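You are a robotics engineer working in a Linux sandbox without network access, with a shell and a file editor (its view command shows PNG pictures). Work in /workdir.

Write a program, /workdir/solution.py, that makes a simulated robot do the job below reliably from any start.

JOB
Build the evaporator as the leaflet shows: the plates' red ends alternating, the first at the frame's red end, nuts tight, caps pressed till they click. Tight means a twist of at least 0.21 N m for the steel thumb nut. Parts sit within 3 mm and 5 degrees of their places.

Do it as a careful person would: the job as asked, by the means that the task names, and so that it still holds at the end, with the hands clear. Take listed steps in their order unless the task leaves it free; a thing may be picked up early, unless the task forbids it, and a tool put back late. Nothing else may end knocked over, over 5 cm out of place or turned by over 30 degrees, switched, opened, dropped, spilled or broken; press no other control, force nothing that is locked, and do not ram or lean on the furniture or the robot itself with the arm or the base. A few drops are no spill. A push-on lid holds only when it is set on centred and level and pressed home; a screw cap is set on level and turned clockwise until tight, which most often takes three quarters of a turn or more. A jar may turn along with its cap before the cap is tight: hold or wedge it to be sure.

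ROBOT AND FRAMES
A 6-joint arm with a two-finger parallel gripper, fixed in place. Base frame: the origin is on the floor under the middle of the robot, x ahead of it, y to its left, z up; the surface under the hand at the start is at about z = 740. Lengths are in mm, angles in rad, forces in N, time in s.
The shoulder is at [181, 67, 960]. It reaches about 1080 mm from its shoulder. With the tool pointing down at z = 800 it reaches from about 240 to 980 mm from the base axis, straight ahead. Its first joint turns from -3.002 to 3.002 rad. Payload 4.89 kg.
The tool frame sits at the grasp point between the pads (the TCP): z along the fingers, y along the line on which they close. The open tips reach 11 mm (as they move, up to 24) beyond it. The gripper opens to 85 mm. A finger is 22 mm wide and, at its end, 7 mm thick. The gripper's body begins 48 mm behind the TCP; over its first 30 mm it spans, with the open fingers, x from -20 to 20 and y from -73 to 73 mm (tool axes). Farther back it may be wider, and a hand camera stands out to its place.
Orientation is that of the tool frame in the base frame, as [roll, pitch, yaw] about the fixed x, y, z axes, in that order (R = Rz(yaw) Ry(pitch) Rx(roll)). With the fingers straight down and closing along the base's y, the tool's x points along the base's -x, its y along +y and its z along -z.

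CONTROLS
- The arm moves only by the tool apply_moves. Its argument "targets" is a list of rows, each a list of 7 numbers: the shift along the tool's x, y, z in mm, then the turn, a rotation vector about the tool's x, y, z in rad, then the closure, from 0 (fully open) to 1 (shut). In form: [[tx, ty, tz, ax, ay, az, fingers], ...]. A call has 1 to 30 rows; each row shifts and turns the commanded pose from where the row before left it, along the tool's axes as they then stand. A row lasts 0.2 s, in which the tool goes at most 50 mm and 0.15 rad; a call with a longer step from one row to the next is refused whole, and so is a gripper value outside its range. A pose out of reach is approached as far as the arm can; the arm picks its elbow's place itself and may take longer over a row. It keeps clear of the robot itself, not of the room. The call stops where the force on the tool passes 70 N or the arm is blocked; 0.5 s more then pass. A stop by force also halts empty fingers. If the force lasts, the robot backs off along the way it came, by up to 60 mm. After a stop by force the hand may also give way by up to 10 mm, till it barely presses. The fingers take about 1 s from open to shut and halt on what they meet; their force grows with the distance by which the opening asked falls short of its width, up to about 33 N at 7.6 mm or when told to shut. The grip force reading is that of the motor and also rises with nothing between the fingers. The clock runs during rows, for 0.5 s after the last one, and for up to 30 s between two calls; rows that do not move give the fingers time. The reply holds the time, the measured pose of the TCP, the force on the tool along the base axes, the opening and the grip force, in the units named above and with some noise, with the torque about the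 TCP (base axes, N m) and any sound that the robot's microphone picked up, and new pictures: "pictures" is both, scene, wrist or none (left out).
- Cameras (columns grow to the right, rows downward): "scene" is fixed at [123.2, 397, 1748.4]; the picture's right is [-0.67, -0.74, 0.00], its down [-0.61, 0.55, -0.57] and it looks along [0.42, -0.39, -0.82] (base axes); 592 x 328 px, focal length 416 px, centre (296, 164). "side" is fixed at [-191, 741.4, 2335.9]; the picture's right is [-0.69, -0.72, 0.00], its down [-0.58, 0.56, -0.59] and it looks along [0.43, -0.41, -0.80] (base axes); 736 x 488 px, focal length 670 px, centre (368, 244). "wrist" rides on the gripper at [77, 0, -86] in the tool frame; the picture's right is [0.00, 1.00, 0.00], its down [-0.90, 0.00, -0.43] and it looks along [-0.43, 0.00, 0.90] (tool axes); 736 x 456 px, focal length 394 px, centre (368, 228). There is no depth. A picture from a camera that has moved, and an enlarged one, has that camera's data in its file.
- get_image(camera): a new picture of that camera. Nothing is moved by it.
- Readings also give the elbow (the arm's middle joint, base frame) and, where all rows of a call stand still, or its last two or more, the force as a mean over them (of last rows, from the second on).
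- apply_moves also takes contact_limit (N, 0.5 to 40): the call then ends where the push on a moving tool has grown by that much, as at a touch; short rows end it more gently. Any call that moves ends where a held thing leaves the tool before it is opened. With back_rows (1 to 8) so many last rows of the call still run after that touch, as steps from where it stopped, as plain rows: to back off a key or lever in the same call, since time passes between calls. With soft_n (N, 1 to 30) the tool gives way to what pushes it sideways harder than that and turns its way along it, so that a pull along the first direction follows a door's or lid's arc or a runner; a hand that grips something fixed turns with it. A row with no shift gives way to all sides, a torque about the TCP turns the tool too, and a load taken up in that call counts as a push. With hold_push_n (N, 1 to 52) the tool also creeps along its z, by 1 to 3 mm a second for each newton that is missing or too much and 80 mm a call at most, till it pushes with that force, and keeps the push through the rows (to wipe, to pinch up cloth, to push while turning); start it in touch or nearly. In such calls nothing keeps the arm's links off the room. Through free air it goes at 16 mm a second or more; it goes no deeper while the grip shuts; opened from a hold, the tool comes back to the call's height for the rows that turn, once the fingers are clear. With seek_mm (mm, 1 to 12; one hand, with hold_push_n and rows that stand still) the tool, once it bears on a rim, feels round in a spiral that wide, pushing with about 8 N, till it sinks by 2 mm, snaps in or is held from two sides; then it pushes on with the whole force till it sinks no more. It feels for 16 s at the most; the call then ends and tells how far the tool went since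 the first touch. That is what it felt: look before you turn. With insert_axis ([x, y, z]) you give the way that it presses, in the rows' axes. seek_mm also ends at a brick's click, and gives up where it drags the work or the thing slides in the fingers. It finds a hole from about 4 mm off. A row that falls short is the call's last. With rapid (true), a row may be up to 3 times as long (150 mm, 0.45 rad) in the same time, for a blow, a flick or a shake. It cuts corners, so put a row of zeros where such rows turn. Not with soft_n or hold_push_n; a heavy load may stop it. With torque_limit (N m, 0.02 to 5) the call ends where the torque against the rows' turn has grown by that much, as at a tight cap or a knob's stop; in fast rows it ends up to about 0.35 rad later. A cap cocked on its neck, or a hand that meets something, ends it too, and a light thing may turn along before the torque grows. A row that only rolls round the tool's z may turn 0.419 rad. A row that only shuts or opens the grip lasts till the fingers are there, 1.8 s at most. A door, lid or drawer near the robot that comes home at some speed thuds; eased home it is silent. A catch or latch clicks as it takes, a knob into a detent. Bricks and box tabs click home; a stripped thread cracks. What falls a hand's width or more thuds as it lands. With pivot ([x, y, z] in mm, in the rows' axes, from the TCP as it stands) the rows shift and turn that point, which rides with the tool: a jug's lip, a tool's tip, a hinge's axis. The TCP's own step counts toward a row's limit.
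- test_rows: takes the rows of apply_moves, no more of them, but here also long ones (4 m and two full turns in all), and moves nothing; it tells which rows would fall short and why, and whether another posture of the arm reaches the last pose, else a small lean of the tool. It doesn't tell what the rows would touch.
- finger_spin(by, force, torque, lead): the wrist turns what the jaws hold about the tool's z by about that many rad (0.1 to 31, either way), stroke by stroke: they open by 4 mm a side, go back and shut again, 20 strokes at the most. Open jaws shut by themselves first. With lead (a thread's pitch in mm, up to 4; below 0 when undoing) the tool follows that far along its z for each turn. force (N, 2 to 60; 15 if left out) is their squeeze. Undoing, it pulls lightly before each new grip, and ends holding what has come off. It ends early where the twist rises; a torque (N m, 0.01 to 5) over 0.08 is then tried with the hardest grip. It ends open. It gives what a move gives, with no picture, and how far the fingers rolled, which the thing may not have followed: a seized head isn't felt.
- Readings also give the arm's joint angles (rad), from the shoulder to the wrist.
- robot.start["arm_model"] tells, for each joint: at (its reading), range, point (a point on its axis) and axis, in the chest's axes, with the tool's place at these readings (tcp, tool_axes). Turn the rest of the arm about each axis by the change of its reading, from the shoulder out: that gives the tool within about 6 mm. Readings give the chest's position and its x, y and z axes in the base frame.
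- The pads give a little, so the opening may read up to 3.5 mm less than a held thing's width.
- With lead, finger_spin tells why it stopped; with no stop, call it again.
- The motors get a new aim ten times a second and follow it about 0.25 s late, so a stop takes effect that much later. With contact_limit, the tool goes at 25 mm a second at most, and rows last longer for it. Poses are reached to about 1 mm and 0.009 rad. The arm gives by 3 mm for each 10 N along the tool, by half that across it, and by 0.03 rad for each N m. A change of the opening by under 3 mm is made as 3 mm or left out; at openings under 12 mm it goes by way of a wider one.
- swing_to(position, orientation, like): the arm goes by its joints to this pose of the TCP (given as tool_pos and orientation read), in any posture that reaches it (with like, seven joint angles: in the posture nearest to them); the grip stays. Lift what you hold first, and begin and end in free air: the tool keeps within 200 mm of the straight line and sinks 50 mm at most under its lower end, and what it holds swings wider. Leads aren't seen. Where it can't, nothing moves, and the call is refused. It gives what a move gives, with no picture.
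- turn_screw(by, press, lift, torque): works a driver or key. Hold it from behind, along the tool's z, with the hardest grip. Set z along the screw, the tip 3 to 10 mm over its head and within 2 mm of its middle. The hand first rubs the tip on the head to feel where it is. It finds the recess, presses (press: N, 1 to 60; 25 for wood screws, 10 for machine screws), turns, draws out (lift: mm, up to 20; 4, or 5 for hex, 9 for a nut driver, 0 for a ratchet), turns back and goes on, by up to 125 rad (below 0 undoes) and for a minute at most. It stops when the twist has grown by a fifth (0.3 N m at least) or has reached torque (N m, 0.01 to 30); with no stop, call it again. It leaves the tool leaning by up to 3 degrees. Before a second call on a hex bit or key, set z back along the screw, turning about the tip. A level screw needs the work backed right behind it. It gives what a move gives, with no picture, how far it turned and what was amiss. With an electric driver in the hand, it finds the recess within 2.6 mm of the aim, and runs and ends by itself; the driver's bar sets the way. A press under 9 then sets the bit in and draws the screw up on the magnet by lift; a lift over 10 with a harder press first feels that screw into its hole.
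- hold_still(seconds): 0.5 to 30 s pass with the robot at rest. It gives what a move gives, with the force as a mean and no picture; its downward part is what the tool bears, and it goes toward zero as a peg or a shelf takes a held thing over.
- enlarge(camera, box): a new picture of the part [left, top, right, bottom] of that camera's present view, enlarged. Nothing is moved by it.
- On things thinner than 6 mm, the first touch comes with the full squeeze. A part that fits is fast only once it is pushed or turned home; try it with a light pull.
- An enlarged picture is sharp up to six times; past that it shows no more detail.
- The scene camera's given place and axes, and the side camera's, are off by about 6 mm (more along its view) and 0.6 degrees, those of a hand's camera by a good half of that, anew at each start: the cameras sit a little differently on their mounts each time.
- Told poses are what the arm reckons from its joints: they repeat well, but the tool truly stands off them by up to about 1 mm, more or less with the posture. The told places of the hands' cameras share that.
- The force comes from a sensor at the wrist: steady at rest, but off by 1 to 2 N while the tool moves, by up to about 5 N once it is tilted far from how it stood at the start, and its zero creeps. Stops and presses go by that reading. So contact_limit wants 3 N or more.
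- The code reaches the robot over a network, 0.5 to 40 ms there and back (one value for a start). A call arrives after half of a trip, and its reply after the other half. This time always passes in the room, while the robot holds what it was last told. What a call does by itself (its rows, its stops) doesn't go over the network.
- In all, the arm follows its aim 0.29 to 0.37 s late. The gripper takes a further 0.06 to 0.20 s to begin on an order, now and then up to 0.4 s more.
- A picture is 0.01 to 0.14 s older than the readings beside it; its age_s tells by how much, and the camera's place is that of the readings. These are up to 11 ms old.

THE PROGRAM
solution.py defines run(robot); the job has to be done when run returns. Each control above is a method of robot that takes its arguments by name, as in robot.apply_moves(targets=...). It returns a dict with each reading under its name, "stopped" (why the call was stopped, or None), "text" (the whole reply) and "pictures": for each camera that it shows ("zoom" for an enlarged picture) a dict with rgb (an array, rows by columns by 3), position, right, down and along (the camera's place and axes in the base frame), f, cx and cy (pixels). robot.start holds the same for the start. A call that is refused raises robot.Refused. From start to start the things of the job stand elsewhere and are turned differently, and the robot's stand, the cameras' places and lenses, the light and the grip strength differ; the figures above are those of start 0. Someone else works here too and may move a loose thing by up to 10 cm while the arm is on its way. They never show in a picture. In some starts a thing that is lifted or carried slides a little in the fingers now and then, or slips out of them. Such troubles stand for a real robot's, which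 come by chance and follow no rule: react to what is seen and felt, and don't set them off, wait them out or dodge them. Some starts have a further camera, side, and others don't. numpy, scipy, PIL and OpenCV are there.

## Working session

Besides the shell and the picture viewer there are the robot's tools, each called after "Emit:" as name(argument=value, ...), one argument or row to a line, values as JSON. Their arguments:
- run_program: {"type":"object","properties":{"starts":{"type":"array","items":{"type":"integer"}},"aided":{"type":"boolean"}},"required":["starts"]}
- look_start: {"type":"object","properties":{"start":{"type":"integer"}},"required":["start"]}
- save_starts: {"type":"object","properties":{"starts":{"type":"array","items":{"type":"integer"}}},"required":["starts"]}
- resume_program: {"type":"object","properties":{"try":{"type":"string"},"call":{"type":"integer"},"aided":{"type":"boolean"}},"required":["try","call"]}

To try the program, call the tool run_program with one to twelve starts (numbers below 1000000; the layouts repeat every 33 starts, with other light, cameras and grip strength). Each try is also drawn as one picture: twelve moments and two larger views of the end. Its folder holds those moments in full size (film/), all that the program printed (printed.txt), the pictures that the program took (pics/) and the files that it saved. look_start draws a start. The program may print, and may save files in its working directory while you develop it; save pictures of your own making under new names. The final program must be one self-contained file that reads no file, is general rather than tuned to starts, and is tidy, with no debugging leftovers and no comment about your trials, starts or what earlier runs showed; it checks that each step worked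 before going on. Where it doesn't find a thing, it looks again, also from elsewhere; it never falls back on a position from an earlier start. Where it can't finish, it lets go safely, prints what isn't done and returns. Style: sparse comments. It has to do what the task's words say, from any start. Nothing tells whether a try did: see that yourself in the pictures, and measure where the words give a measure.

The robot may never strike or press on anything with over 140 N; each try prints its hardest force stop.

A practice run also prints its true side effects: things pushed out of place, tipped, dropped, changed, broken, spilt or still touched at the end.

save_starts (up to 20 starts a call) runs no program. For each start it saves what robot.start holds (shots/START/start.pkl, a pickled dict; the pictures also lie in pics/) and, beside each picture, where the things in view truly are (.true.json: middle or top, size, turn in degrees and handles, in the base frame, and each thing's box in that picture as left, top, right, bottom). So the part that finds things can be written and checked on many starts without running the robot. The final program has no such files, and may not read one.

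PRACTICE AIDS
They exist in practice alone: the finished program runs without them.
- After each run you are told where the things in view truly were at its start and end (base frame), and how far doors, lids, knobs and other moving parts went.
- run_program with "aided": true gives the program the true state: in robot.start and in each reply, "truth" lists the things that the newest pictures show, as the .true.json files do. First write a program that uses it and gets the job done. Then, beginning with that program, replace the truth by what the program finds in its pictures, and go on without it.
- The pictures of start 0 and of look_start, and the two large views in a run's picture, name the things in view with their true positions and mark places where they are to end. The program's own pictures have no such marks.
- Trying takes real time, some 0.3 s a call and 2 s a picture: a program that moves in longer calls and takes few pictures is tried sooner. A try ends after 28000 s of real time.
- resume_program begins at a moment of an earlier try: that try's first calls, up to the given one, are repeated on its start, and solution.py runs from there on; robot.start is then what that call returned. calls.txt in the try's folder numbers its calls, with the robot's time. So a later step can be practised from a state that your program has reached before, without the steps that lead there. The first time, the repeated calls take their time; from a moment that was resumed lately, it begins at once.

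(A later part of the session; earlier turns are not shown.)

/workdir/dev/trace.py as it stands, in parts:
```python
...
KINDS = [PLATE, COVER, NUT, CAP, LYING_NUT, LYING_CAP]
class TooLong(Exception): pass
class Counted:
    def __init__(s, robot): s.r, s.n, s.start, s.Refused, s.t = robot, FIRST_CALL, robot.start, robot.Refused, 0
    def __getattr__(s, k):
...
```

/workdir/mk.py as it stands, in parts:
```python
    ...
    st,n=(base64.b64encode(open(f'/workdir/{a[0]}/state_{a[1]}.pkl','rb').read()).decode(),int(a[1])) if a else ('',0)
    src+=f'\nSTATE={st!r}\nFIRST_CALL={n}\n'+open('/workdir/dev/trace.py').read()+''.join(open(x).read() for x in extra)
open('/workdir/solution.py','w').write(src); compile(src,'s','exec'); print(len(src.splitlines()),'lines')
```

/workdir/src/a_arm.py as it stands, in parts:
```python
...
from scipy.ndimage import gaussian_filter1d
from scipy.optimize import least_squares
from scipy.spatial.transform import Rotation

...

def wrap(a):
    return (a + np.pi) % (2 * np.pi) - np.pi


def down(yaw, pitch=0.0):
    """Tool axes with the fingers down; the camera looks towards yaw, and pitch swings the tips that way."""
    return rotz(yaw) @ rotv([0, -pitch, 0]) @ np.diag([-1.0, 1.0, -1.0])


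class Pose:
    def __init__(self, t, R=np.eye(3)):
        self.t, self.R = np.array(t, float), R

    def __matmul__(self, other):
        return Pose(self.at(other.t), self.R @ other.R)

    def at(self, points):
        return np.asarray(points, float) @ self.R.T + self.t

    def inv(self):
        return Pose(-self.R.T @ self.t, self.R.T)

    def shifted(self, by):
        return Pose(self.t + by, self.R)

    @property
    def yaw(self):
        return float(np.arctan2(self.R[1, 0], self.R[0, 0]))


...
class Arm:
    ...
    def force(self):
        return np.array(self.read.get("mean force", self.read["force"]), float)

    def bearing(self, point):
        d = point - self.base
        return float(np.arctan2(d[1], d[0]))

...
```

```bash
cd /workdir && sed -n 1,200p runs/030_start50/log.txt | grep -n -E "STEP|!|placed|held|for|seated" | sed -n 1,90p | cut -c1-230
```

```text
1:[0 0.0s] STEP finding the parts
5:[31 36.7s] STEP plate 1
7:[40 54.0s]    held True share 0.93 n 84 firm 8 z 752.7 moved [0.21, 0.01, 0.34] [-0.5  0.  -0. ] gap 56.0
9:[43 58.0s]    held True share 0.93 n 85 firm 8 z 856.1 moved [-0.21, -0.0, -0.0] [-0.1  0.   0. ] gap 56.0
11:[43 58.0s]    for [0.28, 0.01]
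12:[47 66.9s]    ! {'contact_limit': 5} [549.1, -548.0, 783.5] F [-0.2, 0.5, -0.4] gap 56.0 stopped in row 15: the force on the tool changed by as much  {}
13:[47 66.9s]  placed: over by [ 0.7 -0.   6.5] F [-0.2  0.5 -0.4]
15:[50 70.0s]  seated True share 0.99 n 148 firm 36 z 763.4 [-0.3 -0.1 -0.6] r[-0.2  0.3 -0. ]
16:[50 70.0s] STEP plate 2
18:[59 82.5s]    held True share 0.97 n 88 firm 10 z 752.9 moved [-0.22, -0.15, -0.16] [0.2 0.  0.2] gap 55.6
20:[62 89.6s]    held True share 0.97 n 88 firm 11 z 856.1 moved [0.25, 0.01, 0.0] [ 0.2 -0.3 -0. ] gap 55.6
22:[62 89.6s]    for [0.0, 0.0]
23:[67 97.6s]    ! {'contact_limit': 5} [549.9, -548.5, 819.9] F [-0.4, 0.9, -1.4] gap 55.6 stopped in row 5: the force on the tool changed by as much a {}
24:[70 99.9s]    held True share 0.97 n 88 firm 11 z 857.2 moved [-0.08, 0.01, 0.18] [ 0.6  1.  -0. ] gap 55.6
26:[70 99.9s]    for [0.0, 0.0]
27:[78 110.1s]    ! {'contact_limit': 5} [548.9, -547.9, 820.9] F [0.8, 1.3, -1.2] gap 55.6 stopped in row 5: the force on the tool changed by as much a {}
28:[81 112.4s]    held True share 0.97 n 88 firm 11 z 857.2 moved [-0.03, 0.0, -0.02] [ 0.   0.2 -0. ] gap 55.6
30:[81 112.4s]    for [0.0, 0.0]
31:[86 119.5s]    ! {'contact_limit': 5} [548.8, -547.8, 821.0] F [0.0, -0.3, -1.7] gap 55.6 stopped in row 5: the force on the tool changed by as much a {}
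32:[89 121.8s]    held True share 0.95 n 86 firm 10 z 856.8 moved [-0.06, 0.0, -0.0] [ 0.   0.2 -0. ] gap 55.6
34:[89 121.8s]    for [0.0, 0.0]
35:[95 131.7s]    ! {'contact_limit': 5} [550.3, -548.5, 788.4] F [-0.8, 1.1, 0.1] gap 55.6 stopped in row 14: the force on the tool changed by as much  {}
36:[95 131.7s]  placed: over by [ 1.2 -0.5  7.8] F [-0.8  1.1  0.1]
38:[98 134.8s]  seated True share 0.98 n 171 firm 46 z 767.5 [ 0.3 -0.  -0.5] r[ 0.2 -0.3  0.1]
39:[98 134.8s] STEP plate 3
41:[113 152.1s]    held True share 0.91 n 83 firm 8 z 752.9 moved [-0.08, -0.49, 0.07] [ 0.6  0.1 -0.1] gap 55.6
43:[116 155.8s]    held True share 0.96 n 87 firm 10 z 855.7 moved [-0.2, -0.07, -0.0] [-2.5 -0.  -0. ] gap 55.6
45:[116 155.8s]    for [0.0, 0.0]
46:[122 166.3s]    ! {'contact_limit': 5} [549.8, -547.3, 792.0] F [0.3, 0.5, 0.1] gap 55.6 stopped in row 13: the force on the tool changed by as much  {}
47:[122 166.3s]  placed: over by [0.3 0.1 7.2] F [0.3 0.5 0.1]
49:[125 169.2s]  seated True share 0.99 n 147 firm 34 z 771.5 [-0.2 -0.3 -0.5] r[-0.1  0.3 -0.1]
50:[125 169.2s] STEP plate 4
52:[134 182.3s]    held True share 0.97 n 88 firm 11 z 753.0 moved [-0.49, 0.21, -0.39] [-0.3  0.1 -0.1] gap 56.0
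54:[137 189.4s]    held True share 0.97 n 88 firm 11 z 856.3 moved [0.21, -0.01, 0.02] [-0.3 -0.3 -0. ] gap 56.0
56:[137 189.4s]    for [0.0, 0.0]
57:[142 198.7s]    ! {'contact_limit': 5} [549.8, -547.4, 795.8] F [-0.3, -0.4, -0.1] gap 56.0 stopped in row 12: the force on the tool changed by as much  {}
58:[142 198.7s]  placed: over by [0.1 0.3 7. ] F [-0.3 -0.4 -0.1]
60:[145 201.8s]  seated True share 0.98 n 171 firm 47 z 775.5 [ 0.1  0.6 -0.5] r[ 0.1 -0.3  0. ]
61:[145 201.8s] STEP plate 5
63:[154 211.1s]    held True share 0.91 n 83 firm 7 z 752.9 moved [-0.22, -0.5, -0.11] [-0.1  0.1 -0.2] gap 56.0
65:[157 214.6s]    held True share 0.95 n 86 firm 9 z 856.0 moved [0.04, -0.0, -0.02] [-0.1  0.   0. ] gap 56.0
67:[157 214.6s]    for [0.0, 0.0]
68:[161 222.4s]    ! {'contact_limit': 5} [549.2, -548.8, 800.8] F [0.3, 0.9, -0.7] gap 56.0 stopped in row 11: the force on the tool changed by as much  {}
69:[161 222.4s]  placed: over by [ 1.  -0.5  8.3] F [ 0.3  0.9 -0.7]
71:[164 225.3s]  seated True share 0.97 n 145 firm 33 z 779.3 [-0.2  0.5 -0.7] r[-0.2  0.4  0. ]
72:[164 225.3s] STEP plate 6
74:[175 239.7s]    held True share 0.95 n 86 firm 9 z 752.9 moved [0.4, -0.24, 0.1] [0.1 0.1 0.2] gap 56.0
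76:[178 246.6s]    held True share 0.96 n 87 firm 10 z 856.4 moved [0.05, 0.0, -0.03] [ 0.1 -0.2 -0. ] gap 56.0
78:[178 246.6s]    for [0.0, 0.0]
79:[182 253.5s]    ! {'contact_limit': 5} [549.1, -548.2, 820.0] F [0.1, 0.9, -1.9] gap 56.0 stopped in row 6: the force on the tool changed by as much a {}
80:[185 255.8s]    held True share 0.96 n 87 firm 10 z 855.9 moved [-0.01, 0.01, 0.08] [0.5 1.4 0. ] gap 56.0
82:[185 255.8s]    for [0.0, 0.0]
83:[189 262.9s]    ! {'contact_limit': 5} [549.1, -548.5, 803.9] F [-0.5, 0.9, 0.1] gap 56.0 stopped in row 10: the force on the tool changed by as much  {}
84:[189 262.9s]  placed: over by [0.6 0.1 6.8] F [-0.5  0.9  0.1]
86:[192 265.6s]  seated True share 0.98 n 171 firm 44 z 783.2 [ 0.2  0.3 -0.8] r[ 0.1 -0.3  0. ]
87:[192 265.6s] STEP plate 7
89:[205 279.2s]    held True share 0.94 n 85 firm 9 z 752.9 moved [-0.34, 0.41, -0.16] [ 0.  -0.  -0.1] gap 56.0
91:[208 282.6s]    held True share 0.93 n 84 firm 8 z 856.9 moved [0.01, -0.01, 0.03] [-0.5 -0.  -0. ] gap 56.0
93:[208 282.6s]    for [0.0, 0.0]
94:[214 291.5s]    ! {'contact_limit': 5} [549.0, -548.2, 819.6] F [-0.7, 1.5, -1.1] gap 56.0 stopped in row 6: the force on the tool changed by as much a {}
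95:[217 293.8s]    held True share 0.95 n 86 firm 9 z 856.6 moved [0.03, -0.01, 0.13] [-0.  -1.5 -0. ] gap 56.0
97:[217 293.8s]    for [0.0, 0.0]
98:[221 299.9s]    ! {'contact_limit': 5} [548.7, -547.8, 820.6] F [-0.7, 0.5, -1.4] gap 56.0 stopped in row 5: the force on the tool changed by as much a {}
99:[224 302.2s]    held True share 0.93 n 85 firm 9 z 857.5 moved [-0.06, -0.01, -0.0] [-0.3 -0.1 -0. ] gap 55.6
101:[224 302.2s]    for [0.0, 0.0]
102:[229 309.6s]    ! {'contact_limit': 5} [549.3, -548.3, 818.7] F [-1.7, 1.1, -1.6] gap 55.6 stopped in row 6: the force on the tool changed by as much a {}
103:[232 312.0s]    held True share 0.95 n 86 firm 10 z 856.7 moved [0.07, 0.0, 0.11] [ 0.3 -1.2 -0. ] gap 55.6
105:[232 312.0s]    for [0.0, 0.0]
106:[236 318.6s]    ! {'contact_limit': 5} [548.5, -548.0, 810.7] F [-0.6, -0.3, -1.1] gap 55.6 stopped in row 8: the force on the tool changed by as much a {}
107:[236 318.6s]  placed: over by [ 0.4  0.3 11. ] F [-0.6 -0.3 -1.1]
109:[239 321.5s]  seated True share 0.96 n 138 firm 26 z 786.9 [-0.2  0.2 -1.1] r[-0.2  0.5  0. ]
110:[239 321.5s] STEP plate 8
112:[248 333.9s]    held True share 0.93 n 85 firm 9 z 753.2 moved [-0.29, 0.46, -0.16] [ 0.3 -0.1 -0.1] gap 56.0
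114:[251 341.0s]    held True share 0.95 n 86 firm 10 z 856.4 moved [0.18, -0.01, -0.15] [-0.4 -0.2 -0. ] gap 56.0
116:[251 341.0s]    for [0.0, 0.0]
117:[256 349.6s]    ! {'contact_limit': 5} [550.1, -548.1, 811.4] F [-1.1, 0.5, 0.2] gap 56.0 stopped in row 8: the force on the tool changed by as much a {}
118:[256 349.6s]  placed: over by [ 0.6 -0.5  7. ] F [-1.1  0.5  0.2]
120:[259 352.2s]  seated True share 0.97 n 169 firm 42 z 791.2 [ 0.2  0.2 -0.8] r[ 0.1 -0.3  0.2]
121:[259 352.2s] STEP the pressure plate
123:[270 366.4s]    held True share 1.00 n 82 firm 14 z 739.9 moved [0.15, 0.31, 0.06] [-0.1  0.   0. ] gap 12.0
125:[273 369.6s]    held True share 1.00 n 82 firm 14 z 849.5 moved [0.03, 0.0, 0.04] [ 0. -0.  0.] gap 12.0
127:[273 369.6s]    for [-1.02, -0.23]
128:[280 379.8s]    ! {'contact_limit': 5} [549.6, -548.0, 829.1] F [-0.6, 0.6, -2.5] gap 12.0 stopped in row 10: the force on the tool changed by as much  {}
129:[280 379.8s]  placed: over by [ 0.1 -0.6  0.3] F [-0.6  0.6 -2.5]
131:[283 382.4s]  seated True share 0.98 n 102 firm 21 z 796.2 [-0.5 -0.2  0.2] r[ 0.1 -0.1 -0.1]
132:[283 382.4s] STEP nut 1
134:[299 400.5s]    held True share 1.00 n 35 firm 11 z 739.9 moved [0.77, 0.77, -0.0] [-0. -0. -0.] gap 27.6
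136:[302 405.3s]    held True share 1.00 n 35 firm 11 z 850.7 moved [0.0, 0.0, -0.02] [-0.  0.  0.] gap 27.6
139:[308 413.6s]    ! {'contact_limit': 5} [543.4, -491.1, 833.8] F [-0.6, 1.1, -0.3] gap 27.6 stopped in row 7: the force on the tool changed by as much a {}
140:[308 413.6s]  placed: over by [ 0.7 -0.2 -0.4] F [-0.6  1.1 -0.3]
```

```bash
cd /workdir && grep stroke runs/030_start59/log.txt | tail -22 | cut -c1-260; grep stroke runs/030_start52/log.txt | tail -9 | cut -c1-260
```

```text
[500 727.5s]    stroke [0.0, 0.0] to 1.90 [0.04] F 3.6
[507 739.2s]    stroke [0.0, 0.0] to 1.91 [0.04] F 3.7
[514 752.2s]    stroke [0.0, 0.0] to 1.89 [0.01] F 0.2
[519 763.0s]    stroke [0.0, 0.0] to 1.90 [-0.01] F 0.4
[524 772.0s]    stroke [0.0, 0.0] to 1.90 [0.03] F 2.9
[531 783.7s]    stroke [0.0, 0.0] to 1.89 [0.02] F 3.8
[540 801.3s]    stroke [0.0, 0.0] to 1.90 [0.04] F 3.6
[549 818.1s]    stroke [0.0, 0.0] to 1.90 [0.05] F 3.4
[561 838.2s]    stroke [0.0, 0.0] to 1.90 [0.04] F 0.7
[572 857.6s]    stroke [0.0, 0.0] to 1.91 [0.04] F 2.7
[581 875.4s]    stroke [0.0, 0.0] to 1.90 [0.1] F 3.2
[590 893.6s]    stroke [0.0, 0.0] to 1.90 [0.13] F 0.9
[599 912.7s]    stroke [0.0, 0.0] to 1.90 [-0.01] F 0.9
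[608 930.4s]    stroke [0.0, 0.0] to 1.90 [0.12] F 4.0
[631 958.3s]    stroke [0.0, 0.61] to 1.86 [-0.12, 0.14, 0.12, 0.13, 0.12, 0.18, 0.15, 0.17, 0.16, 0.18, 0.16, 0.16, 0.19, 0.21, 0.62] F 3.9
[655 987.3s]    stroke [0.0, 0.58] to 1.86 [-0.11, 0.15, 0.17, 0.13, 0.14, 0.16, 0.14, 0.15, 0.2, 0.11, 0.16, 0.19, 0.18, 0.18, 0.2, 0.6] F 5.0
[667 1007.0s]    stroke [0.0, 0.28] to 1.96 [0.0, 0.07, 0.29] F 4.3
[680 1028.2s]    stroke [0.0, 0.25] to 1.95 [-0.06, 0.11, 0.26] F 4.2
[691 1045.7s]    stroke [0.46, 0.46] to -1.82 [0.49] F 3.2
[700 1056.3s]    stroke [0.53, 0.53] to -1.82 [0.54] F 0.9
[711 1068.6s]    stroke [0.31, 0.31] to -1.66 [0.34, 0.23, 0.15] F 0.7
[722 1081.0s]    stroke [0.25, 0.25] to -1.66 [0.27, 0.18, 0.09] F 0.9
[604 952.4s]    stroke [0.0, 0.0] to 1.90 [0.06] F 3.8
[622 978.8s]    stroke [0.0, 0.21] to 1.93 [-0.14, 0.15, 0.17, 0.17, 0.18, 0.18, 0.18, 0.18, 0.19, 0.21] F 2.8
[651 1016.0s]    stroke [0.0, 0.34] to 1.93 [-0.14, 0.12, 0.15, 0.12, 0.14, 0.16, 0.16, 0.17, 0.17, 0.17, 0.18, 0.19, 0.19, 0.19, 0.2, 0.21, 0.22, 0.33, 0.25, 0.24] F 4.2
[660 1033.6s]    stroke [0.0, 0.0] to 1.89 [0.1] F 2.4
[670 1052.3s]    stroke [0.0, 0.2] to 1.97 [-0.16, 0.19] F 0.9
[685 1074.1s]    stroke [0.33, 0.33] to -1.50 [0.33, 0.32, 0.25, 0.21, 0.16] F 1.1
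[703 1093.4s]    stroke [0.35, 0.35] to -1.10 [0.22, 0.18, 0.14, 0.09, 0.0, 0.23, 0.36, 0.26, 0.24, 0.18] F 1.2
[737 1128.5s]    stroke [0.27, 0.32] to 0.19 [-0.13, -0.02, 0.16, 0.18, 0.21, 0.21, 0.26, 0.23, 0.26, 0.25, 0.25, 0.28, 0.28, 0.2, 0.27, 0.28, 0.28, 0.26, 0.31, 0.29, 0.3, 0.29, 0.23, 0.24, 0.19, 0.1] F 5.6
[758 1155.0s]    stroke [0.27, 0.27] to -0.95 [0.17, 0.22, 0.22, 0.23, 0.2, 0.25, 0.27, 0.24, 0.26, 0.27, 0.09] F 1.7
```

```bash
cd /workdir && python - <<'E'
p='src/a_arm.py'; s=open(p).read()
a=s.index('    @property\n    def force(self):'); b=s.index('    def bearing(self')
s=s[:a]+s[b:]
open(p,'w').write(s)
p='dev/trace.py'; s=open(p).read()
s=s.replace("class TooLong(Exception): pass\n","class TooLong(Exception): pass\nArm.force = property(lambda s: np.array(s.read.get('mean force', s.read['force']), float))\n",1)
open(p,'w').write(s)
E
cat > dev/unused.py <<'E'
import ast,glob,collections
src=''.join(open(f).read() for f in sorted(glob.glob('/workdir/src/*.py')))
t=ast.parse(src); loads=collections.Counter(); defs=set()
for n in ast.walk(t):
    if isinstance(n,ast.Name): (loads.update([n.id]) if isinstance(n.ctx,ast.Load) else defs.add(n.id))
    elif isinstance(n,ast.Attribute): (loads.update([n.attr]) if isinstance(n.ctx,ast.Load) else defs.add(n.attr))
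    elif isinstance(n,(ast.FunctionDef,ast.ClassDef)): defs.add(n.name)
    elif isinstance(n,ast.arg): defs.add(n.arg)
    elif isinstance(n,ast.alias): defs.add((n.asname or n.name).split('.')[0])
print(sorted(d for d in defs if not loads[d]))
print('long lines',[i for i,l in enumerate(src.splitlines(),1) if len(l)>125])
E
python dev/unused.py; python mk.py
```

```text
['_', '__init__', '__matmul__', 'least_squares', 'run', 'wrap']
long lines [925, 1130]
1527 lines
```

Emit:
run_program(
  starts=[60,61,62,63,64,65,66,67,68,69,70],
)

```text
start 60: the program ran to its end; ended at 1273 s after 845 calls; force stops 0; side effects: none; picture: runs/031_start60/film.png
truly, at the start (base frame, mm): evaporator frame middle [427.0, -498.0, 780.0], turned -131.0 degrees; channel plate middle [499.0, -181.0, 756.0], turned -135.0 degrees; channel plate middle [116.0, -551.0, 756.0], turned -136.0 degrees; channel plate middle [556.0, -242.0, 756.0], turned -136.0 degrees; channel plate middle [174.0, -610.0, 756.0], turned -137.0 degrees; channel plate middle [612.0, -302.0, 756.0], turned -135.0 degrees; channel plate middle [233.0, -669.0, 756.0], turned -136.0 degrees; channel plate middle [669.0, -363.0, 756.0], turned -136.0 degrees; channel plate middle [291.0, -728.0, 756.0], turned -137.0 degrees; blue pressure plate middle [290.0, -402.0, 756.0], turned -136.0 degrees; steel thumb nut middle [678.0, -167.0, 748.0], turned -110.0 degrees; steel thumb nut middle [662.0, -89.0, 748.0], turned 42.0 degrees; steel thumb nut middle [737.0, -90.0, 748.0], turned -155.0 degrees; steel thumb nut middle [810.0, -145.0, 748.0], turned 40.0 degrees; yellow port cap middle [54.0, -701.0, 749.0], turned 104.0 degrees; yellow port cap middle [-29.0, -713.0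, 749.0], turned 38.0 degrees
truly, at the end (base frame, mm): evaporator frame middle [427.0, -498.0, 780.0], turned -131.0 degrees; channel plate middle [426.0, -498.0, 766.0], turned -131.0 degrees; channel plate middle [426.0, -498.0, 773.0], turned -132.0 degrees; channel plate middle [427.0, -498.0, 769.0], turned 49.0 degrees; channel plate middle [427.0, -498.0, 776.0], turned 48.0 degrees; channel plate middle [426.0, -498.0, 780.0], turned -132.0 degrees; channel plate middle [426.0, -498.0, 784.0], turned 48.0 degrees; channel plate middle [426.0, -498.0, 788.0], turned -132.0 degrees; channel plate middle [426.0, -498.0, 792.0], turned 48.0 degrees; blue pressure plate middle [426.0, -498.0, 810.0], turned -132.0 degrees; steel thumb nut middle [439.0, -553.0, 808.0], turned -130.0 degrees; steel thumb nut middle [414.0, -442.0, 808.0], turned 12.0 degrees; steel thumb nut middle [370.0, -492.0, 808.0], turned 6.0 degrees; steel thumb nut middle [483.0, -503.0, 808.0], turned -135.0 degrees; yellow port cap middle [370.0, -541.0, 820.0], turned 153.0 degrees; yellow port cap middle [390.0, -559.0, 820.0], turned 107.0 degrees
The evaporator is built.
845

start 61: the program ran to its end; ended at 1310 s after 902 calls; force stops 0; side effects: none; picture: runs/031_start61/film.png
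truly, at the start (base frame, mm): evaporator frame middle [556.0, -556.0, 780.0], turned -135.0 degrees; channel plate middle [601.0, -248.0, 756.0], turned -134.0 degrees; channel plate middle [255.0, -615.0, 756.0], turned -136.0 degrees; channel plate middle [660.0, -307.0, 756.0], turned -135.0 degrees; channel plate middle [313.0, -674.0, 756.0], turned -137.0 degrees; channel plate middle [718.0, -367.0, 756.0], turned -134.0 degrees; channel plate middle [372.0, -733.0, 756.0], turned -136.0 degrees; channel plate middle [776.0, -426.0, 756.0], turned -135.0 degrees; channel plate middle [431.0, -791.0, 756.0], turned -137.0 degrees; blue pressure plate middle [433.0, -472.0, 756.0], turned -137.0 degrees; steel thumb nut middle [846.0, -279.0, 748.0], turned -48.0 degrees; steel thumb nut middle [784.0, -195.0, 748.0], turned -164.0 degrees; steel thumb nut middle [862.0, -185.0, 748.0], turned 127.0 degrees; steel thumb nut middle [992.0, -400.0, 748.0], turned -32.0 degrees; yellow port cap middle [187.0, -738.0, 749.0], turned 83.0 degrees; yellow port cap middle [119.0, -754.0, 749.0], turned -108.0 degrees
truly, at the end (base frame, mm): evaporator frame middle [556.0, -556.0, 780.0], turned -135.0 degrees; channel plate middle [556.0, -556.0, 766.0], turned -135.0 degrees; channel plate middle [556.0, -556.0, 769.0], turned 45.0 degrees; channel plate middle [556.0, -557.0, 773.0], turned -135.0 degrees; channel plate middle [555.0, -556.0, 777.0], turned 45.0 degrees; channel plate middle [556.0, -556.0, 781.0], turned -135.0 degrees; channel plate middle [556.0, -556.0, 785.0], turned 45.0 degrees; channel plate middle [556.0, -556.0, 788.0], turned -135.0 degrees; channel plate middle [556.0, -556.0, 792.0], turned 45.0 degrees; blue pressure plate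 middle [556.0, -556.0, 810.0], turned -135.0 degrees; steel thumb nut middle [500.0, -546.0, 808.0], turned -83.0 degrees; steel thumb nut middle [547.0, -500.0, 808.0], turned 160.0 degrees; steel thumb nut middle [565.0, -612.0, 808.0], turned 92.0 degrees; steel thumb nut middle [612.0, -566.0, 808.0], turned -101.0 degrees; yellow port cap middle [498.0, -595.0, 820.0], turned 97.0 degrees; yellow port cap middle [517.0, -614.0, 820.0], turned -48.0 degrees
The evaporator is built.
902 search nut@219+13 seek@823

start 62: the program ran to its end; ended at 1257 s after 895 calls; force stops 0; side effects: none; picture: runs/031_start62/film.png
truly, at the start (base frame, mm): evaporator frame middle [390.0, -535.0, 780.0], turned -151.0 degrees; channel plate middle [424.0, -190.0, 756.0], turned -131.0 degrees; channel plate middle [61.0, -607.0, 756.0], turned -134.0 degrees; channel plate middle [485.0, -246.0, 756.0], turned -132.0 degrees; channel plate middle [122.0, -664.0, 756.0], turned -135.0 degrees; channel plate middle [546.0, -302.0, 756.0], turned -131.0 degrees; channel plate middle [183.0, -720.0, 756.0], turned -134.0 degrees; channel plate middle [608.0, -358.0, 756.0], turned -132.0 degrees; channel plate middle [243.0, -777.0, 756.0], turned -135.0 degrees; blue pressure plate middle [285.0, -395.0, 756.0], turned -138.0 degrees; steel thumb nut middle [562.0, -112.0, 748.0], turned 132.0 degrees; steel thumb nut middle [637.0, -197.0, 748.0], turned -4.0 degrees; steel thumb nut middle [746.0, -206.0, 748.0], turned -154.0 degrees; steel thumb nut middle [783.0, -461.0, 748.0], turned 71.0 degrees; yellow port cap middle [52.0, -823.0, 749.0], turned -129.0 degrees; yellow port cap middle [23.0, -790.0, 749.0], turned -106.0 degrees
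truly, at the end (base frame, mm): evaporator frame middle [390.0, -535.0, 780.0], turned -151.0 degrees; channel plate middle [390.0, -534.0, 766.0], turned -151.0 degrees; channel plate middle [389.0, -535.0, 777.0], turned 29.0 degrees; channel plate middle [390.0, -535.0, 769.0], turned 29.0 degrees; channel plate middle [389.0, -535.0, 785.0], turned 29.0 degrees; channel plate middle [390.0, -534.0, 773.0], turned -151.0 degrees; channel plate middle [389.0, -535.0, 789.0], turned -151.0 degrees; channel plate middle [389.0, -535.0, 781.0], turned -151.0 degrees; channel plate middle [389.0, -535.0, 793.0], turned 29.0 degrees; blue pressure plate middle [389.0, -535.0, 811.0], turned -151.0 degrees; steel thumb nut middle [396.0, -479.0, 808.0], turned 91.0 degrees; steel thumb nut middle [383.0, -591.0, 808.0], turned -45.0 degrees; steel thumb nut middle [339.0, -511.0, 808.0], turned 166.0 degrees; steel thumb nut middle [441.0, -559.0, 808.0], turned 118.0 degrees; yellow port cap middle [335.0, -580.0, 820.0], turned -89.0 degrees; yellow port cap middle [322.0, -556.0, 820.0], turned -87.0 degrees
The evaporator is built.
895 aims2@207 seek@887

start 63: the program ran to its end; ended at 1358 s after 892 calls; force stops 0; side effects: none; picture: runs/031_start63/film.png
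truly, at the start (base frame, mm): evaporator frame middle [604.0, -524.0, 780.0], turned -137.0 degrees; channel plate middle [630.0, -195.0, 756.0], turned -134.0 degrees; channel plate middle [297.0, -543.0, 756.0], turned -140.0 degrees; channel plate middle [689.0, -254.0, 756.0], turned -135.0 degrees; channel plate middle [352.0, -606.0, 756.0], turned -141.0 degrees; channel plate middle [747.0, -313.0, 756.0], turned -134.0 degrees; channel plate middle [406.0, -668.0, 756.0], turned -140.0 degrees; channel plate middle [805.0, -373.0, 756.0], turned -135.0 degrees; channel plate middle [461.0, -731.0, 756.0], turned -141.0 degrees; blue pressure plate middle [477.0, -381.0, 756.0], turned -134.0 degrees; steel thumb nut middle [721.0, -87.0, 748.0], turned -110.0 degrees; steel thumb nut middle [806.0, -131.0, 748.0], turned -101.0 degrees; steel thumb nut middle [923.0, -295.0, 748.0], turned 82.0 degrees; steel thumb nut middle [1006.0, -391.0, 748.0], turned -144.0 degrees; yellow port cap middle [155.0, -658.0, 749.0], turned -98.0 degrees; yellow port cap middle [208.0, -707.0, 749.0], turned 43.0 degrees
truly, at the end (base frame, mm): evaporator frame middle [604.0, -524.0, 780.0], turned -137.0 degrees; channel plate middle [603.0, -524.0, 769.0], turned 43.0 degrees; channel plate middle [603.0, -524.0, 766.0], turned -137.0 degrees; channel plate middle [604.0, -524.0, 776.0], turned 43.0 degrees; channel plate middle [603.0, -524.0, 773.0], turned -137.0 degrees; channel plate middle [603.0, -524.0, 784.0], turned 43.0 degrees; channel plate middle [604.0, -524.0, 780.0], turned -137.0 degrees; channel plate middle [604.0, -524.0, 792.0], turned 43.0 degrees; channel plate middle [604.0, -524.0, 788.0], turned -137.0 degrees; blue pressure plate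 middle [604.0, -524.0, 810.0], turned -137.0 degrees; steel thumb nut middle [596.0, -468.0, 808.0], turned -136.0 degrees; steel thumb nut middle [611.0, -580.0, 808.0], turned -134.0 degrees; steel thumb nut middle [548.0, -513.0, 808.0], turned -118.0 degrees; steel thumb nut middle [659.0, -535.0, 808.0], turned -169.0 degrees; yellow port cap middle [544.0, -561.0, 820.0], turned -72.0 degrees; yellow port cap middle [562.0, -581.0, 820.0], turned 86.0 degrees
The evaporator is built.
892

start 64: the program ran to its end; ended at 1271 s after 852 calls; force stops 0; side effects: none; picture: runs/031_start64/film.png
truly, at the start (base frame, mm): evaporator frame middle [460.0, -450.0, 780.0], turned 50.0 degrees; channel plate middle [529.0, -142.0, 756.0], turned -134.0 degrees; channel plate middle [142.0, -548.0, 756.0], turned -125.0 degrees; channel plate middle [587.0, -201.0, 756.0], turned -135.0 degrees; channel plate middle [211.0, -593.0, 756.0], turned -126.0 degrees; channel plate middle [645.0, -261.0, 756.0], turned -134.0 degrees; channel plate middle [280.0, -639.0, 756.0], turned -125.0 degrees; channel plate middle [703.0, -320.0, 756.0], turned -135.0 degrees; channel plate middle [349.0, -685.0, 756.0], turned -126.0 degrees; blue pressure plate middle [363.0, -320.0, 756.0], turned -138.0 degrees; steel thumb nut middle [630.0, 6.0, 748.0], turned 145.0 degrees; steel thumb nut middle [817.0, -108.0, 748.0], turned 9.0 degrees; steel thumb nut middle [678.0, -72.0, 748.0], turned 156.0 degrees; steel thumb nut middle [781.0, -189.0, 748.0], turned 147.0 degrees; yellow port cap middle [85.0, -716.0, 749.0], turned 151.0 degrees; yellow port cap middle [48.0, -658.0, 749.0], turned -72.0 degrees
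truly, at the end (base frame, mm): evaporator frame middle [460.0, -450.0, 780.0], turned 50.0 degrees; channel plate middle [461.0, -450.0, 766.0], turned 50.0 degrees; channel plate middle [461.0, -450.0, 769.0], turned -130.0 degrees; channel plate middle [460.0, -449.0, 773.0], turned 50.0 degrees; channel plate middle [460.0, -449.0, 776.0], turned -130.0 degrees; channel plate middle [461.0, -449.0, 780.0], turned 50.0 degrees; channel plate middle [460.0, -449.0, 784.0], turned -130.0 degrees; channel plate middle [461.0, -449.0, 788.0], turned 50.0 degrees; channel plate middle [460.0, -449.0, 792.0], turned -130.0 degrees; blue pressure plate middle [459.0, -449.0, 810.0], turned -130.0 degrees; steel thumb nut middle [474.0, -505.0, 808.0], turned 106.0 degrees; steel thumb nut middle [404.0, -446.0, 808.0], turned -175.0 degrees; steel thumb nut middle [446.0, -395.0, 808.0], turned 117.0 degrees; steel thumb nut middle [516.0, -454.0, 808.0], turned -31.0 degrees; yellow port cap middle [493.0, -388.0, 820.0], turned -139.0 degrees; yellow port cap middle [514.0, -405.0, 820.0], turned -22.0 degrees
The evaporator is built.
852 seek@233 miss nut@314 search nut@314+2

start 65: the program ran to its end; ended at 1321 s after 896 calls; force stops 0; side effects: none; picture: runs/031_start65/film.png
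truly, at the start (base frame, mm): evaporator frame middle [608.0, -551.0, 780.0], turned -146.0 degrees; channel plate middle [640.0, -206.0, 756.0], turned -123.0 degrees; channel plate middle [290.0, -580.0, 756.0], turned -136.0 degrees; channel plate middle [708.0, -253.0, 756.0], turned -124.0 degrees; channel plate middle [349.0, -639.0, 756.0], turned -137.0 degrees; channel plate middle [776.0, -300.0, 756.0], turned -123.0 degrees; channel plate middle [407.0, -697.0, 756.0], turned -136.0 degrees; channel plate middle [844.0, -348.0, 756.0], turned -124.0 degrees; channel plate middle [466.0, -756.0, 756.0], turned -137.0 degrees; blue pressure plate middle [483.0, -392.0, 756.0], turned -133.0 degrees; steel thumb nut middle [791.0, -70.0, 748.0], turned 81.0 degrees; steel thumb nut middle [825.0, -109.0, 748.0], turned -139.0 degrees; steel thumb nut middle [933.0, -190.0, 748.0], turned 65.0 degrees; steel thumb nut middle [1008.0, -173.0, 748.0], turned 96.0 degrees; yellow port cap middle [291.0, -782.0, 749.0], turned 57.0 degrees; yellow port cap middle [353.0, -857.0, 749.0], turned 167.0 degrees
truly, at the end (base frame, mm): evaporator frame middle [608.0, -551.0, 780.0], turned -146.0 degrees; channel plate middle [608.0, -552.0, 766.0], turned -146.0 degrees; channel plate middle [607.0, -551.0, 769.0], turned 34.0 degrees; channel plate middle [607.0, -551.0, 773.0], turned -146.0 degrees; channel plate middle [608.0, -551.0, 776.0], turned 34.0 degrees; channel plate middle [607.0, -551.0, 780.0], turned -146.0 degrees; channel plate middle [607.0, -551.0, 784.0], turned 34.0 degrees; channel plate middle [607.0, -551.0, 792.0], turned 34.0 degrees; channel plate middle [607.0, -551.0, 788.0], turned -146.0 degrees; blue pressure plate middle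 [608.0, -552.0, 810.0], turned 34.0 degrees; steel thumb nut middle [610.0, -494.0, 808.0], turned 45.0 degrees; steel thumb nut middle [606.0, -607.0, 808.0], turned 174.0 degrees; steel thumb nut middle [555.0, -531.0, 808.0], turned -139.0 degrees; steel thumb nut middle [661.0, -571.0, 808.0], turned -92.0 degrees; yellow port cap middle [543.0, -579.0, 820.0], turned 71.0 degrees; yellow port cap middle [558.0, -601.0, 820.0], turned -139.0 degrees
The evaporator is built.
896 aims2@110 seek@864

start 66: the program ran to its end; ended at 1314 s after 902 calls; force stops 0; side effects: none; picture: runs/031_start66/film.png
truly, at the start (base frame, mm): evaporator frame middle [672.0, -93.0, 780.0], turned -75.0 degrees; channel plate middle [465.0, 155.0, 756.0], turned -89.0 degrees; channel plate middle [446.0, -332.0, 756.0], turned -95.0 degrees; channel plate middle [548.0, 155.0, 756.0], turned -89.0 degrees; channel plate middle [529.0, -337.0, 756.0], turned -96.0 degrees; channel plate middle [631.0, 155.0, 756.0], turned -89.0 degrees; channel plate middle [612.0, -343.0, 756.0], turned -95.0 degrees; channel plate middle [714.0, 155.0, 756.0], turned -89.0 degrees; channel plate middle [695.0, -348.0, 756.0], turned -96.0 degrees; blue pressure plate middle [475.0, -86.0, 756.0], turned -86.0 degrees; steel thumb nut middle [544.0, 369.0, 748.0], turned -76.0 degrees; steel thumb nut middle [598.0, 291.0, 748.0], turned -84.0 degrees; steel thumb nut middle [643.0, 359.0, 748.0], turned -44.0 degrees; steel thumb nut middle [830.0, 405.0, 748.0], turned -66.0 degrees; yellow port cap middle [452.0, -581.0, 749.0], turned 139.0 degrees; yellow port cap middle [624.0, -499.0, 749.0], turned -95.0 degrees
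truly, at the end (base frame, mm): evaporator frame middle [672.0, -93.0, 780.0], turned -75.0 degrees; channel plate middle [672.0, -93.0, 766.0], turned -75.0 degrees; channel plate middle [672.0, -93.0, 769.0], turned 105.0 degrees; channel plate middle [672.0, -93.0, 773.0], turned -75.0 degrees; channel plate middle [672.0, -93.0, 776.0], turned 105.0 degrees; channel plate middle [672.0, -93.0, 780.0], turned -75.0 degrees; channel plate middle [672.0, -93.0, 784.0], turned 105.0 degrees; channel plate middle [672.0, -94.0, 788.0], turned -75.0 degrees; channel plate middle [672.0, -93.0, 792.0], turned 105.0 degrees; blue pressure plate middle [672.0, -94.0, 810.0], turned -75.0 degrees; steel thumb nut middle [636.0, -137.0, 808.0], turned 59.0 degrees; steel thumb nut middle [619.0, -73.0, 808.0], turned -100.0 degrees; steel thumb nut middle [725.0, -113.0, 808.0], turned -59.0 degrees; steel thumb nut middle [708.0, -49.0, 808.0], turned 111.0 degrees; yellow port cap middle [677.0, -164.0, 820.0], turned -156.0 degrees; yellow port cap middle [641.0, -31.0, 820.0], turned -20.0 degrees
The evaporator is built.
902 miss nut@242 search nut@242+2

start 67: the program ran to its end; ended at 1262 s after 844 calls; force stops 0; side effects: none; picture: runs/031_start67/film.png
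truly, at the start (base frame, mm): evaporator frame middle [447.0, -580.0, 780.0], turned -138.0 degrees; channel plate middle [485.0, -210.0, 756.0], turned -135.0 degrees; channel plate middle [120.0, -614.0, 756.0], turned -137.0 degrees; channel plate middle [543.0, -270.0, 756.0], turned -136.0 degrees; channel plate middle [179.0, -673.0, 756.0], turned -138.0 degrees; channel plate middle [600.0, -330.0, 756.0], turned -135.0 degrees; channel plate middle [237.0, -733.0, 756.0], turned -137.0 degrees; channel plate middle [658.0, -389.0, 756.0], turned -136.0 degrees; channel plate middle [295.0, -792.0, 756.0], turned -138.0 degrees; blue pressure plate middle [315.0, -475.0, 756.0], turned 62.0 degrees; steel thumb nut middle [605.0, -99.0, 748.0], turned 99.0 degrees; steel thumb nut middle [657.0, -179.0, 748.0], turned 173.0 degrees; steel thumb nut middle [719.0, -220.0, 748.0], turned 28.0 degrees; steel thumb nut middle [788.0, -267.0, 748.0], turned 114.0 degrees; yellow port cap middle [-9.0, -739.0, 749.0], turned -94.0 degrees; yellow port cap middle [9.0, -687.0, 749.0], turned 134.0 degrees
truly, at the end (base frame, mm): evaporator frame middle [447.0, -580.0, 780.0], turned -138.0 degrees; channel plate middle [448.0, -581.0, 766.0], turned -138.0 degrees; channel plate middle [447.0, -580.0, 773.0], turned -138.0 degrees; channel plate middle [447.0, -580.0, 769.0], turned 42.0 degrees; channel plate middle [447.0, -581.0, 780.0], turned -138.0 degrees; channel plate middle [447.0, -581.0, 776.0], turned 41.0 degrees; channel plate middle [447.0, -581.0, 788.0], turned -138.0 degrees; channel plate middle [448.0, -580.0, 784.0], turned 41.0 degrees; channel plate middle [447.0, -581.0, 792.0], turned 42.0 degrees; blue pressure plate middle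 [447.0, -581.0, 810.0], turned 42.0 degrees; steel thumb nut middle [441.0, -524.0, 808.0], turned 60.0 degrees; steel thumb nut middle [453.0, -636.0, 808.0], turned 135.0 degrees; steel thumb nut middle [392.0, -568.0, 808.0], turned -177.0 degrees; steel thumb nut middle [502.0, -593.0, 808.0], turned -71.0 degrees; yellow port cap middle [405.0, -637.0, 820.0], turned -31.0 degrees; yellow port cap middle [387.0, -616.0, 820.0], turned 177.0 degrees
The evaporator is built.
844

start 68: the program ran to its end; ended at 1291 s after 868 calls; force stops 0; side effects: none; picture: runs/031_start68/film.png
truly, at the start (base frame, mm): evaporator frame middle [455.0, -512.0, 780.0], turned 43.0 degrees; channel plate middle [509.0, -219.0, 756.0], turned -134.0 degrees; channel plate middle [155.0, -599.0, 756.0], turned -131.0 degrees; channel plate middle [568.0, -278.0, 756.0], turned -134.0 degrees; channel plate middle [219.0, -652.0, 756.0], turned -132.0 degrees; channel plate middle [626.0, -337.0, 756.0], turned -134.0 degrees; channel plate middle [283.0, -705.0, 756.0], turned -131.0 degrees; channel plate middle [685.0, -395.0, 756.0], turned -134.0 degrees; channel plate middle [347.0, -758.0, 756.0], turned -132.0 degrees; blue pressure plate middle [306.0, -406.0, 756.0], turned -135.0 degrees; steel thumb nut middle [738.0, -135.0, 748.0], turned 167.0 degrees; steel thumb nut middle [721.0, -239.0, 748.0], turned 59.0 degrees; steel thumb nut middle [811.0, -183.0, 748.0], turned 170.0 degrees; steel thumb nut middle [855.0, -366.0, 748.0], turned -107.0 degrees; yellow port cap middle [15.0, -722.0, 749.0], turned -17.0 degrees; yellow port cap middle [83.0, -758.0, 749.0], turned 155.0 degrees
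truly, at the end (base frame, mm): evaporator frame middle [455.0, -511.0, 780.0], turned 43.0 degrees; channel plate middle [455.0, -511.0, 766.0], turned 43.0 degrees; channel plate middle [454.0, -511.0, 773.0], turned 43.0 degrees; channel plate middle [454.0, -511.0, 769.0], turned -137.0 degrees; channel plate middle [454.0, -511.0, 781.0], turned 43.0 degrees; channel plate middle [454.0, -511.0, 777.0], turned -137.0 degrees; channel plate middle [455.0, -510.0, 785.0], turned -137.0 degrees; channel plate middle [455.0, -510.0, 789.0], turned 43.0 degrees; channel plate middle [455.0, -511.0, 793.0], turned -137.0 degrees; blue pressure plate middle [455.0, -511.0, 811.0], turned -137.0 degrees; steel thumb nut middle [462.0, -567.0, 808.0], turned 129.0 degrees; steel thumb nut middle [447.0, -455.0, 808.0], turned -26.0 degrees; steel thumb nut middle [510.0, -522.0, 808.0], turned 133.0 degrees; steel thumb nut middle [399.0, -500.0, 808.0], turned -135.0 degrees; yellow port cap middle [515.0, -473.0, 820.0], turned 26.0 degrees; yellow port cap middle [496.0, -453.0, 820.0], turned -153.0 degrees
The evaporator is built.
868 slip chann@174 search chann@177+2 slip cap@812 search cap@815+2

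start 69: the program ran to its end; ended at 1301 s after 900 calls; force stops 0; side effects: none; picture: runs/031_start69/film.png
truly, at the start (base frame, mm): evaporator frame middle [522.0, -605.0, 780.0], turned -138.0 degrees; channel plate middle [518.0, -260.0, 756.0], turned -124.0 degrees; channel plate middle [172.0, -618.0, 756.0], turned -135.0 degrees; channel plate middle [585.0, -309.0, 756.0], turned -125.0 degrees; channel plate middle [232.0, -676.0, 756.0], turned -136.0 degrees; channel plate middle [653.0, -357.0, 756.0], turned -124.0 degrees; channel plate middle [292.0, -733.0, 756.0], turned -135.0 degrees; channel plate middle [720.0, -406.0, 756.0], turned -125.0 degrees; channel plate middle [351.0, -791.0, 756.0], turned -136.0 degrees; blue pressure plate middle [396.0, -482.0, 756.0], turned -126.0 degrees; steel thumb nut middle [735.0, -207.0, 748.0], turned 125.0 degrees; steel thumb nut middle [922.0, -256.0, 748.0], turned 107.0 degrees; steel thumb nut middle [795.0, -245.0, 748.0], turned -72.0 degrees; steel thumb nut middle [877.0, -482.0, 748.0], turned -134.0 degrees; yellow port cap middle [145.0, -863.0, 749.0], turned -160.0 degrees; yellow port cap middle [206.0, -831.0, 749.0], turned -116.0 degrees
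truly, at the end (base frame, mm): evaporator frame middle [522.0, -605.0, 780.0], turned -139.0 degrees; channel plate middle [522.0, -605.0, 766.0], turned -138.0 degrees; channel plate middle [522.0, -604.0, 773.0], turned -138.0 degrees; channel plate middle [523.0, -605.0, 769.0], turned 42.0 degrees; channel plate middle [522.0, -604.0, 780.0], turned -139.0 degrees; channel plate middle [522.0, -605.0, 776.0], turned 41.0 degrees; channel plate middle [521.0, -605.0, 784.0], turned 41.0 degrees; channel plate middle [522.0, -605.0, 788.0], turned -139.0 degrees; channel plate middle [522.0, -606.0, 792.0], turned 42.0 degrees; blue pressure plate middle [522.0, -605.0, 810.0], turned -138.0 degrees; steel thumb nut middle [516.0, -549.0, 808.0], turned 87.0 degrees; steel thumb nut middle [467.0, -592.0, 808.0], turned -127.0 degrees; steel thumb nut middle [528.0, -661.0, 808.0], turned -100.0 degrees; steel thumb nut middle [577.0, -618.0, 808.0], turned 77.0 degrees; yellow port cap middle [480.0, -660.0, 820.0], turned -119.0 degrees; yellow port cap middle [462.0, -640.0, 820.0], turned -84.0 degrees
The evaporator is built.
900

start 70: the program ran to its end; ended at 1336 s after 870 calls; force stops 0; side effects: none; picture: runs/031_start70/film.png
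truly, at the start (base frame, mm): evaporator frame middle [473.0, -465.0, 780.0], turned -139.0 degrees; channel plate middle [510.0, -134.0, 756.0], turned -133.0 degrees; channel plate middle [146.0, -484.0, 756.0], turned -138.0 degrees; channel plate middle [569.0, -193.0, 756.0], turned -134.0 degrees; channel plate middle [202.0, -544.0, 756.0], turned -139.0 degrees; channel plate middle [628.0, -251.0, 756.0], turned -133.0 degrees; channel plate middle [259.0, -605.0, 756.0], turned -138.0 degrees; channel plate middle [687.0, -310.0, 756.0], turned -134.0 degrees; channel plate middle [316.0, -666.0, 756.0], turned -139.0 degrees; blue pressure plate middle [374.0, -352.0, 756.0], turned 41.0 degrees; steel thumb nut middle [678.0, -49.0, 748.0], turned -47.0 degrees; steel thumb nut middle [762.0, -184.0, 748.0], turned -34.0 degrees; steel thumb nut middle [826.0, -246.0, 748.0], turned 108.0 degrees; steel thumb nut middle [935.0, -225.0, 748.0], turned -35.0 degrees; yellow port cap middle [139.0, -672.0, 749.0], turned -49.0 degrees; yellow port cap middle [111.0, -780.0, 749.0], turned -66.0 degrees
truly, at the end (base frame, mm): evaporator frame middle [473.0, -464.0, 780.0], turned -139.0 degrees; channel plate middle [473.0, -465.0, 766.0], turned -139.0 degrees; channel plate middle [473.0, -465.0, 769.0], turned 41.0 degrees; channel plate middle [473.0, -465.0, 773.0], turned -139.0 degrees; channel plate middle [473.0, -465.0, 776.0], turned 41.0 degrees; channel plate middle [473.0, -465.0, 780.0], turned -139.0 degrees; channel plate middle [474.0, -465.0, 784.0], turned 41.0 degrees; channel plate middle [473.0, -465.0, 788.0], turned -139.0 degrees; channel plate middle [473.0, -465.0, 792.0], turned 41.0 degrees; blue pressure plate middle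 [472.0, -465.0, 810.0], turned 41.0 degrees; steel thumb nut middle [468.0, -408.0, 808.0], turned -89.0 degrees; steel thumb nut middle [479.0, -521.0, 808.0], turned -72.0 degrees; steel thumb nut middle [418.0, -451.0, 808.0], turned -89.0 degrees; steel thumb nut middle [528.0, -478.0, 808.0], turned 124.0 degrees; yellow port cap middle [411.0, -500.0, 820.0], turned -18.0 degrees; yellow port cap middle [516.0, -409.0, 820.0], turned -5.0 degrees
The evaporator is built.
870 slip chann@157 seek@232 seek@316
```

```bash
cd /workdir && python - <<'E'
p='src/a_arm.py'; s=open(p).read()
s=s.replace("from scipy.optimize import least_squares\n","")
a=s.index('def wrap(a):'); b=s.index('def down(yaw')
s=s[:a]+s[b:]
open(p,'w').write(s)
E
grep -n "wrap(\|least_squares" src/*.py dev/trace.py dev/lib.py dev/x3.py; cat dev/slips.py; python dev/slips.py 030; python dev/slips.py 031; for d in runs/03[01]_*; do echo $d $(grep -c "sounds.*snap" $d/log.txt) $(grep stroke $d/log.txt | tail -4 | sed 's/.*stroke//; s/ to .*//' | tr '\n' ' '); done | tail -11
```

```text
import re,glob,sys,collections
C=collections.Counter(); S=collections.Counter(); SL=collections.defaultdict(list)
for r in sorted(sum((glob.glob('/workdir/runs/%s*'%a) for a in sys.argv[1:]),[])):
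    part=None; ev=[]; n=collections.Counter(); lifted=False
    for l in open(r+'/log.txt'):
        m=re.search(r' take (channel|pressure|nut|cap|lying)',l)
        if m: part=m[1]; lifted=False
        if 'take -> True' in l: n[part]+=1; lifted=True; first=True
        m=re.search(r'held (True|False).*moved \[(\S+), (\S+), (\S+)\] \[(.*?)\]',l)
        if m and lifted:
            d=[float(x) for x in m.groups()[1:4]]
            if m[1]=='False': ev.append(part[:3]+':unseen')
            elif max(map(abs,d))>1.2: ev.append('%s:%s'%(part[:3],d)); SL[part].append(d[2])
        if 'SLIPPED' in l: ev.append(part[:3].upper()+' g'+re.search(r'gap (\S+)',l)[1]); S[part]+=1; lifted=False
    if ev: print(r[-11:],*ev,sep=' | '); C+=n
print(C,S,dict(SL))
030_start51 | PRE g0.0
030_start52 | CHA g16.5 | NUT g0.0
030_start56 | CHA g37.5
Counter({'channel': 24, 'nut': 12, 'cap': 12, 'pressure': 3}) Counter({'channel': 2, 'pressure': 1, 'nut': 1}) {}
031_start67 | cap:[0.04, -0.01, 2.11]
031_start68 | CHA g4.3 | cha:[-0.33, -0.02, -6.46] | CAP g0.0
031_start70 | cha:[0.04, 0.12, -6.79] | cha:[0.08, 0.05, -4.91] | CHA g34.0 | pre:[-0.79, 0.0, 2.14]
Counter({'channel': 24, 'cap': 13, 'nut': 12, 'pressure': 3}) Counter({'channel': 2, 'cap': 1}) {'cap': [2.11], 'channel': [-6.46, -6.79, -4.91], 'pressure': [2.14]}
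runs/031_start60 4 [0.45, 0.45] [0.36, 0.36] [0.3, 0.4] [0.35, 0.44]
runs/031_start61 4 [0.34, 0.34] [0.34, 0.34] [0.32, 0.32] [0.29, 0.33]
runs/031_start62 4 [0.47, 0.47] [0.49, 0.49] [0.5, 0.5] [0.41, 0.41]
runs/031_start63 4 [0.29, 0.29] [0.32, 0.32] [0.34, 0.34] [0.35, 0.35]
runs/031_start64 4 [0.48, 0.48] [0.49, 0.49] [0.29, 0.42] [0.35, 0.42]
runs/031_start65 4 [0.42, 0.42] [0.4, 0.4] [0.28, 0.44] [0.29, 0.39]
runs/031_start66 4 [0.42, 0.42] [0.48, 0.48] [0.33, 0.33] [0.55, 0.55]
runs/031_start67 4 [0.54, 0.54] [0.6, 0.6] [0.28, 0.51] [0.28, 0.5]
runs/031_start68 4 [0.38, 0.38] [0.36, 0.36] [0.38, 0.38] [0.28, 0.28]
runs/031_start69 4 [0.37, 0.37] [0.44, 0.44] [0.25, 0.25] [0.41, 0.41]
runs/031_start70 4 [0.45, 0.45] [0.44, 0.44] [0.31, 0.31] [0.41, 0.41]
```

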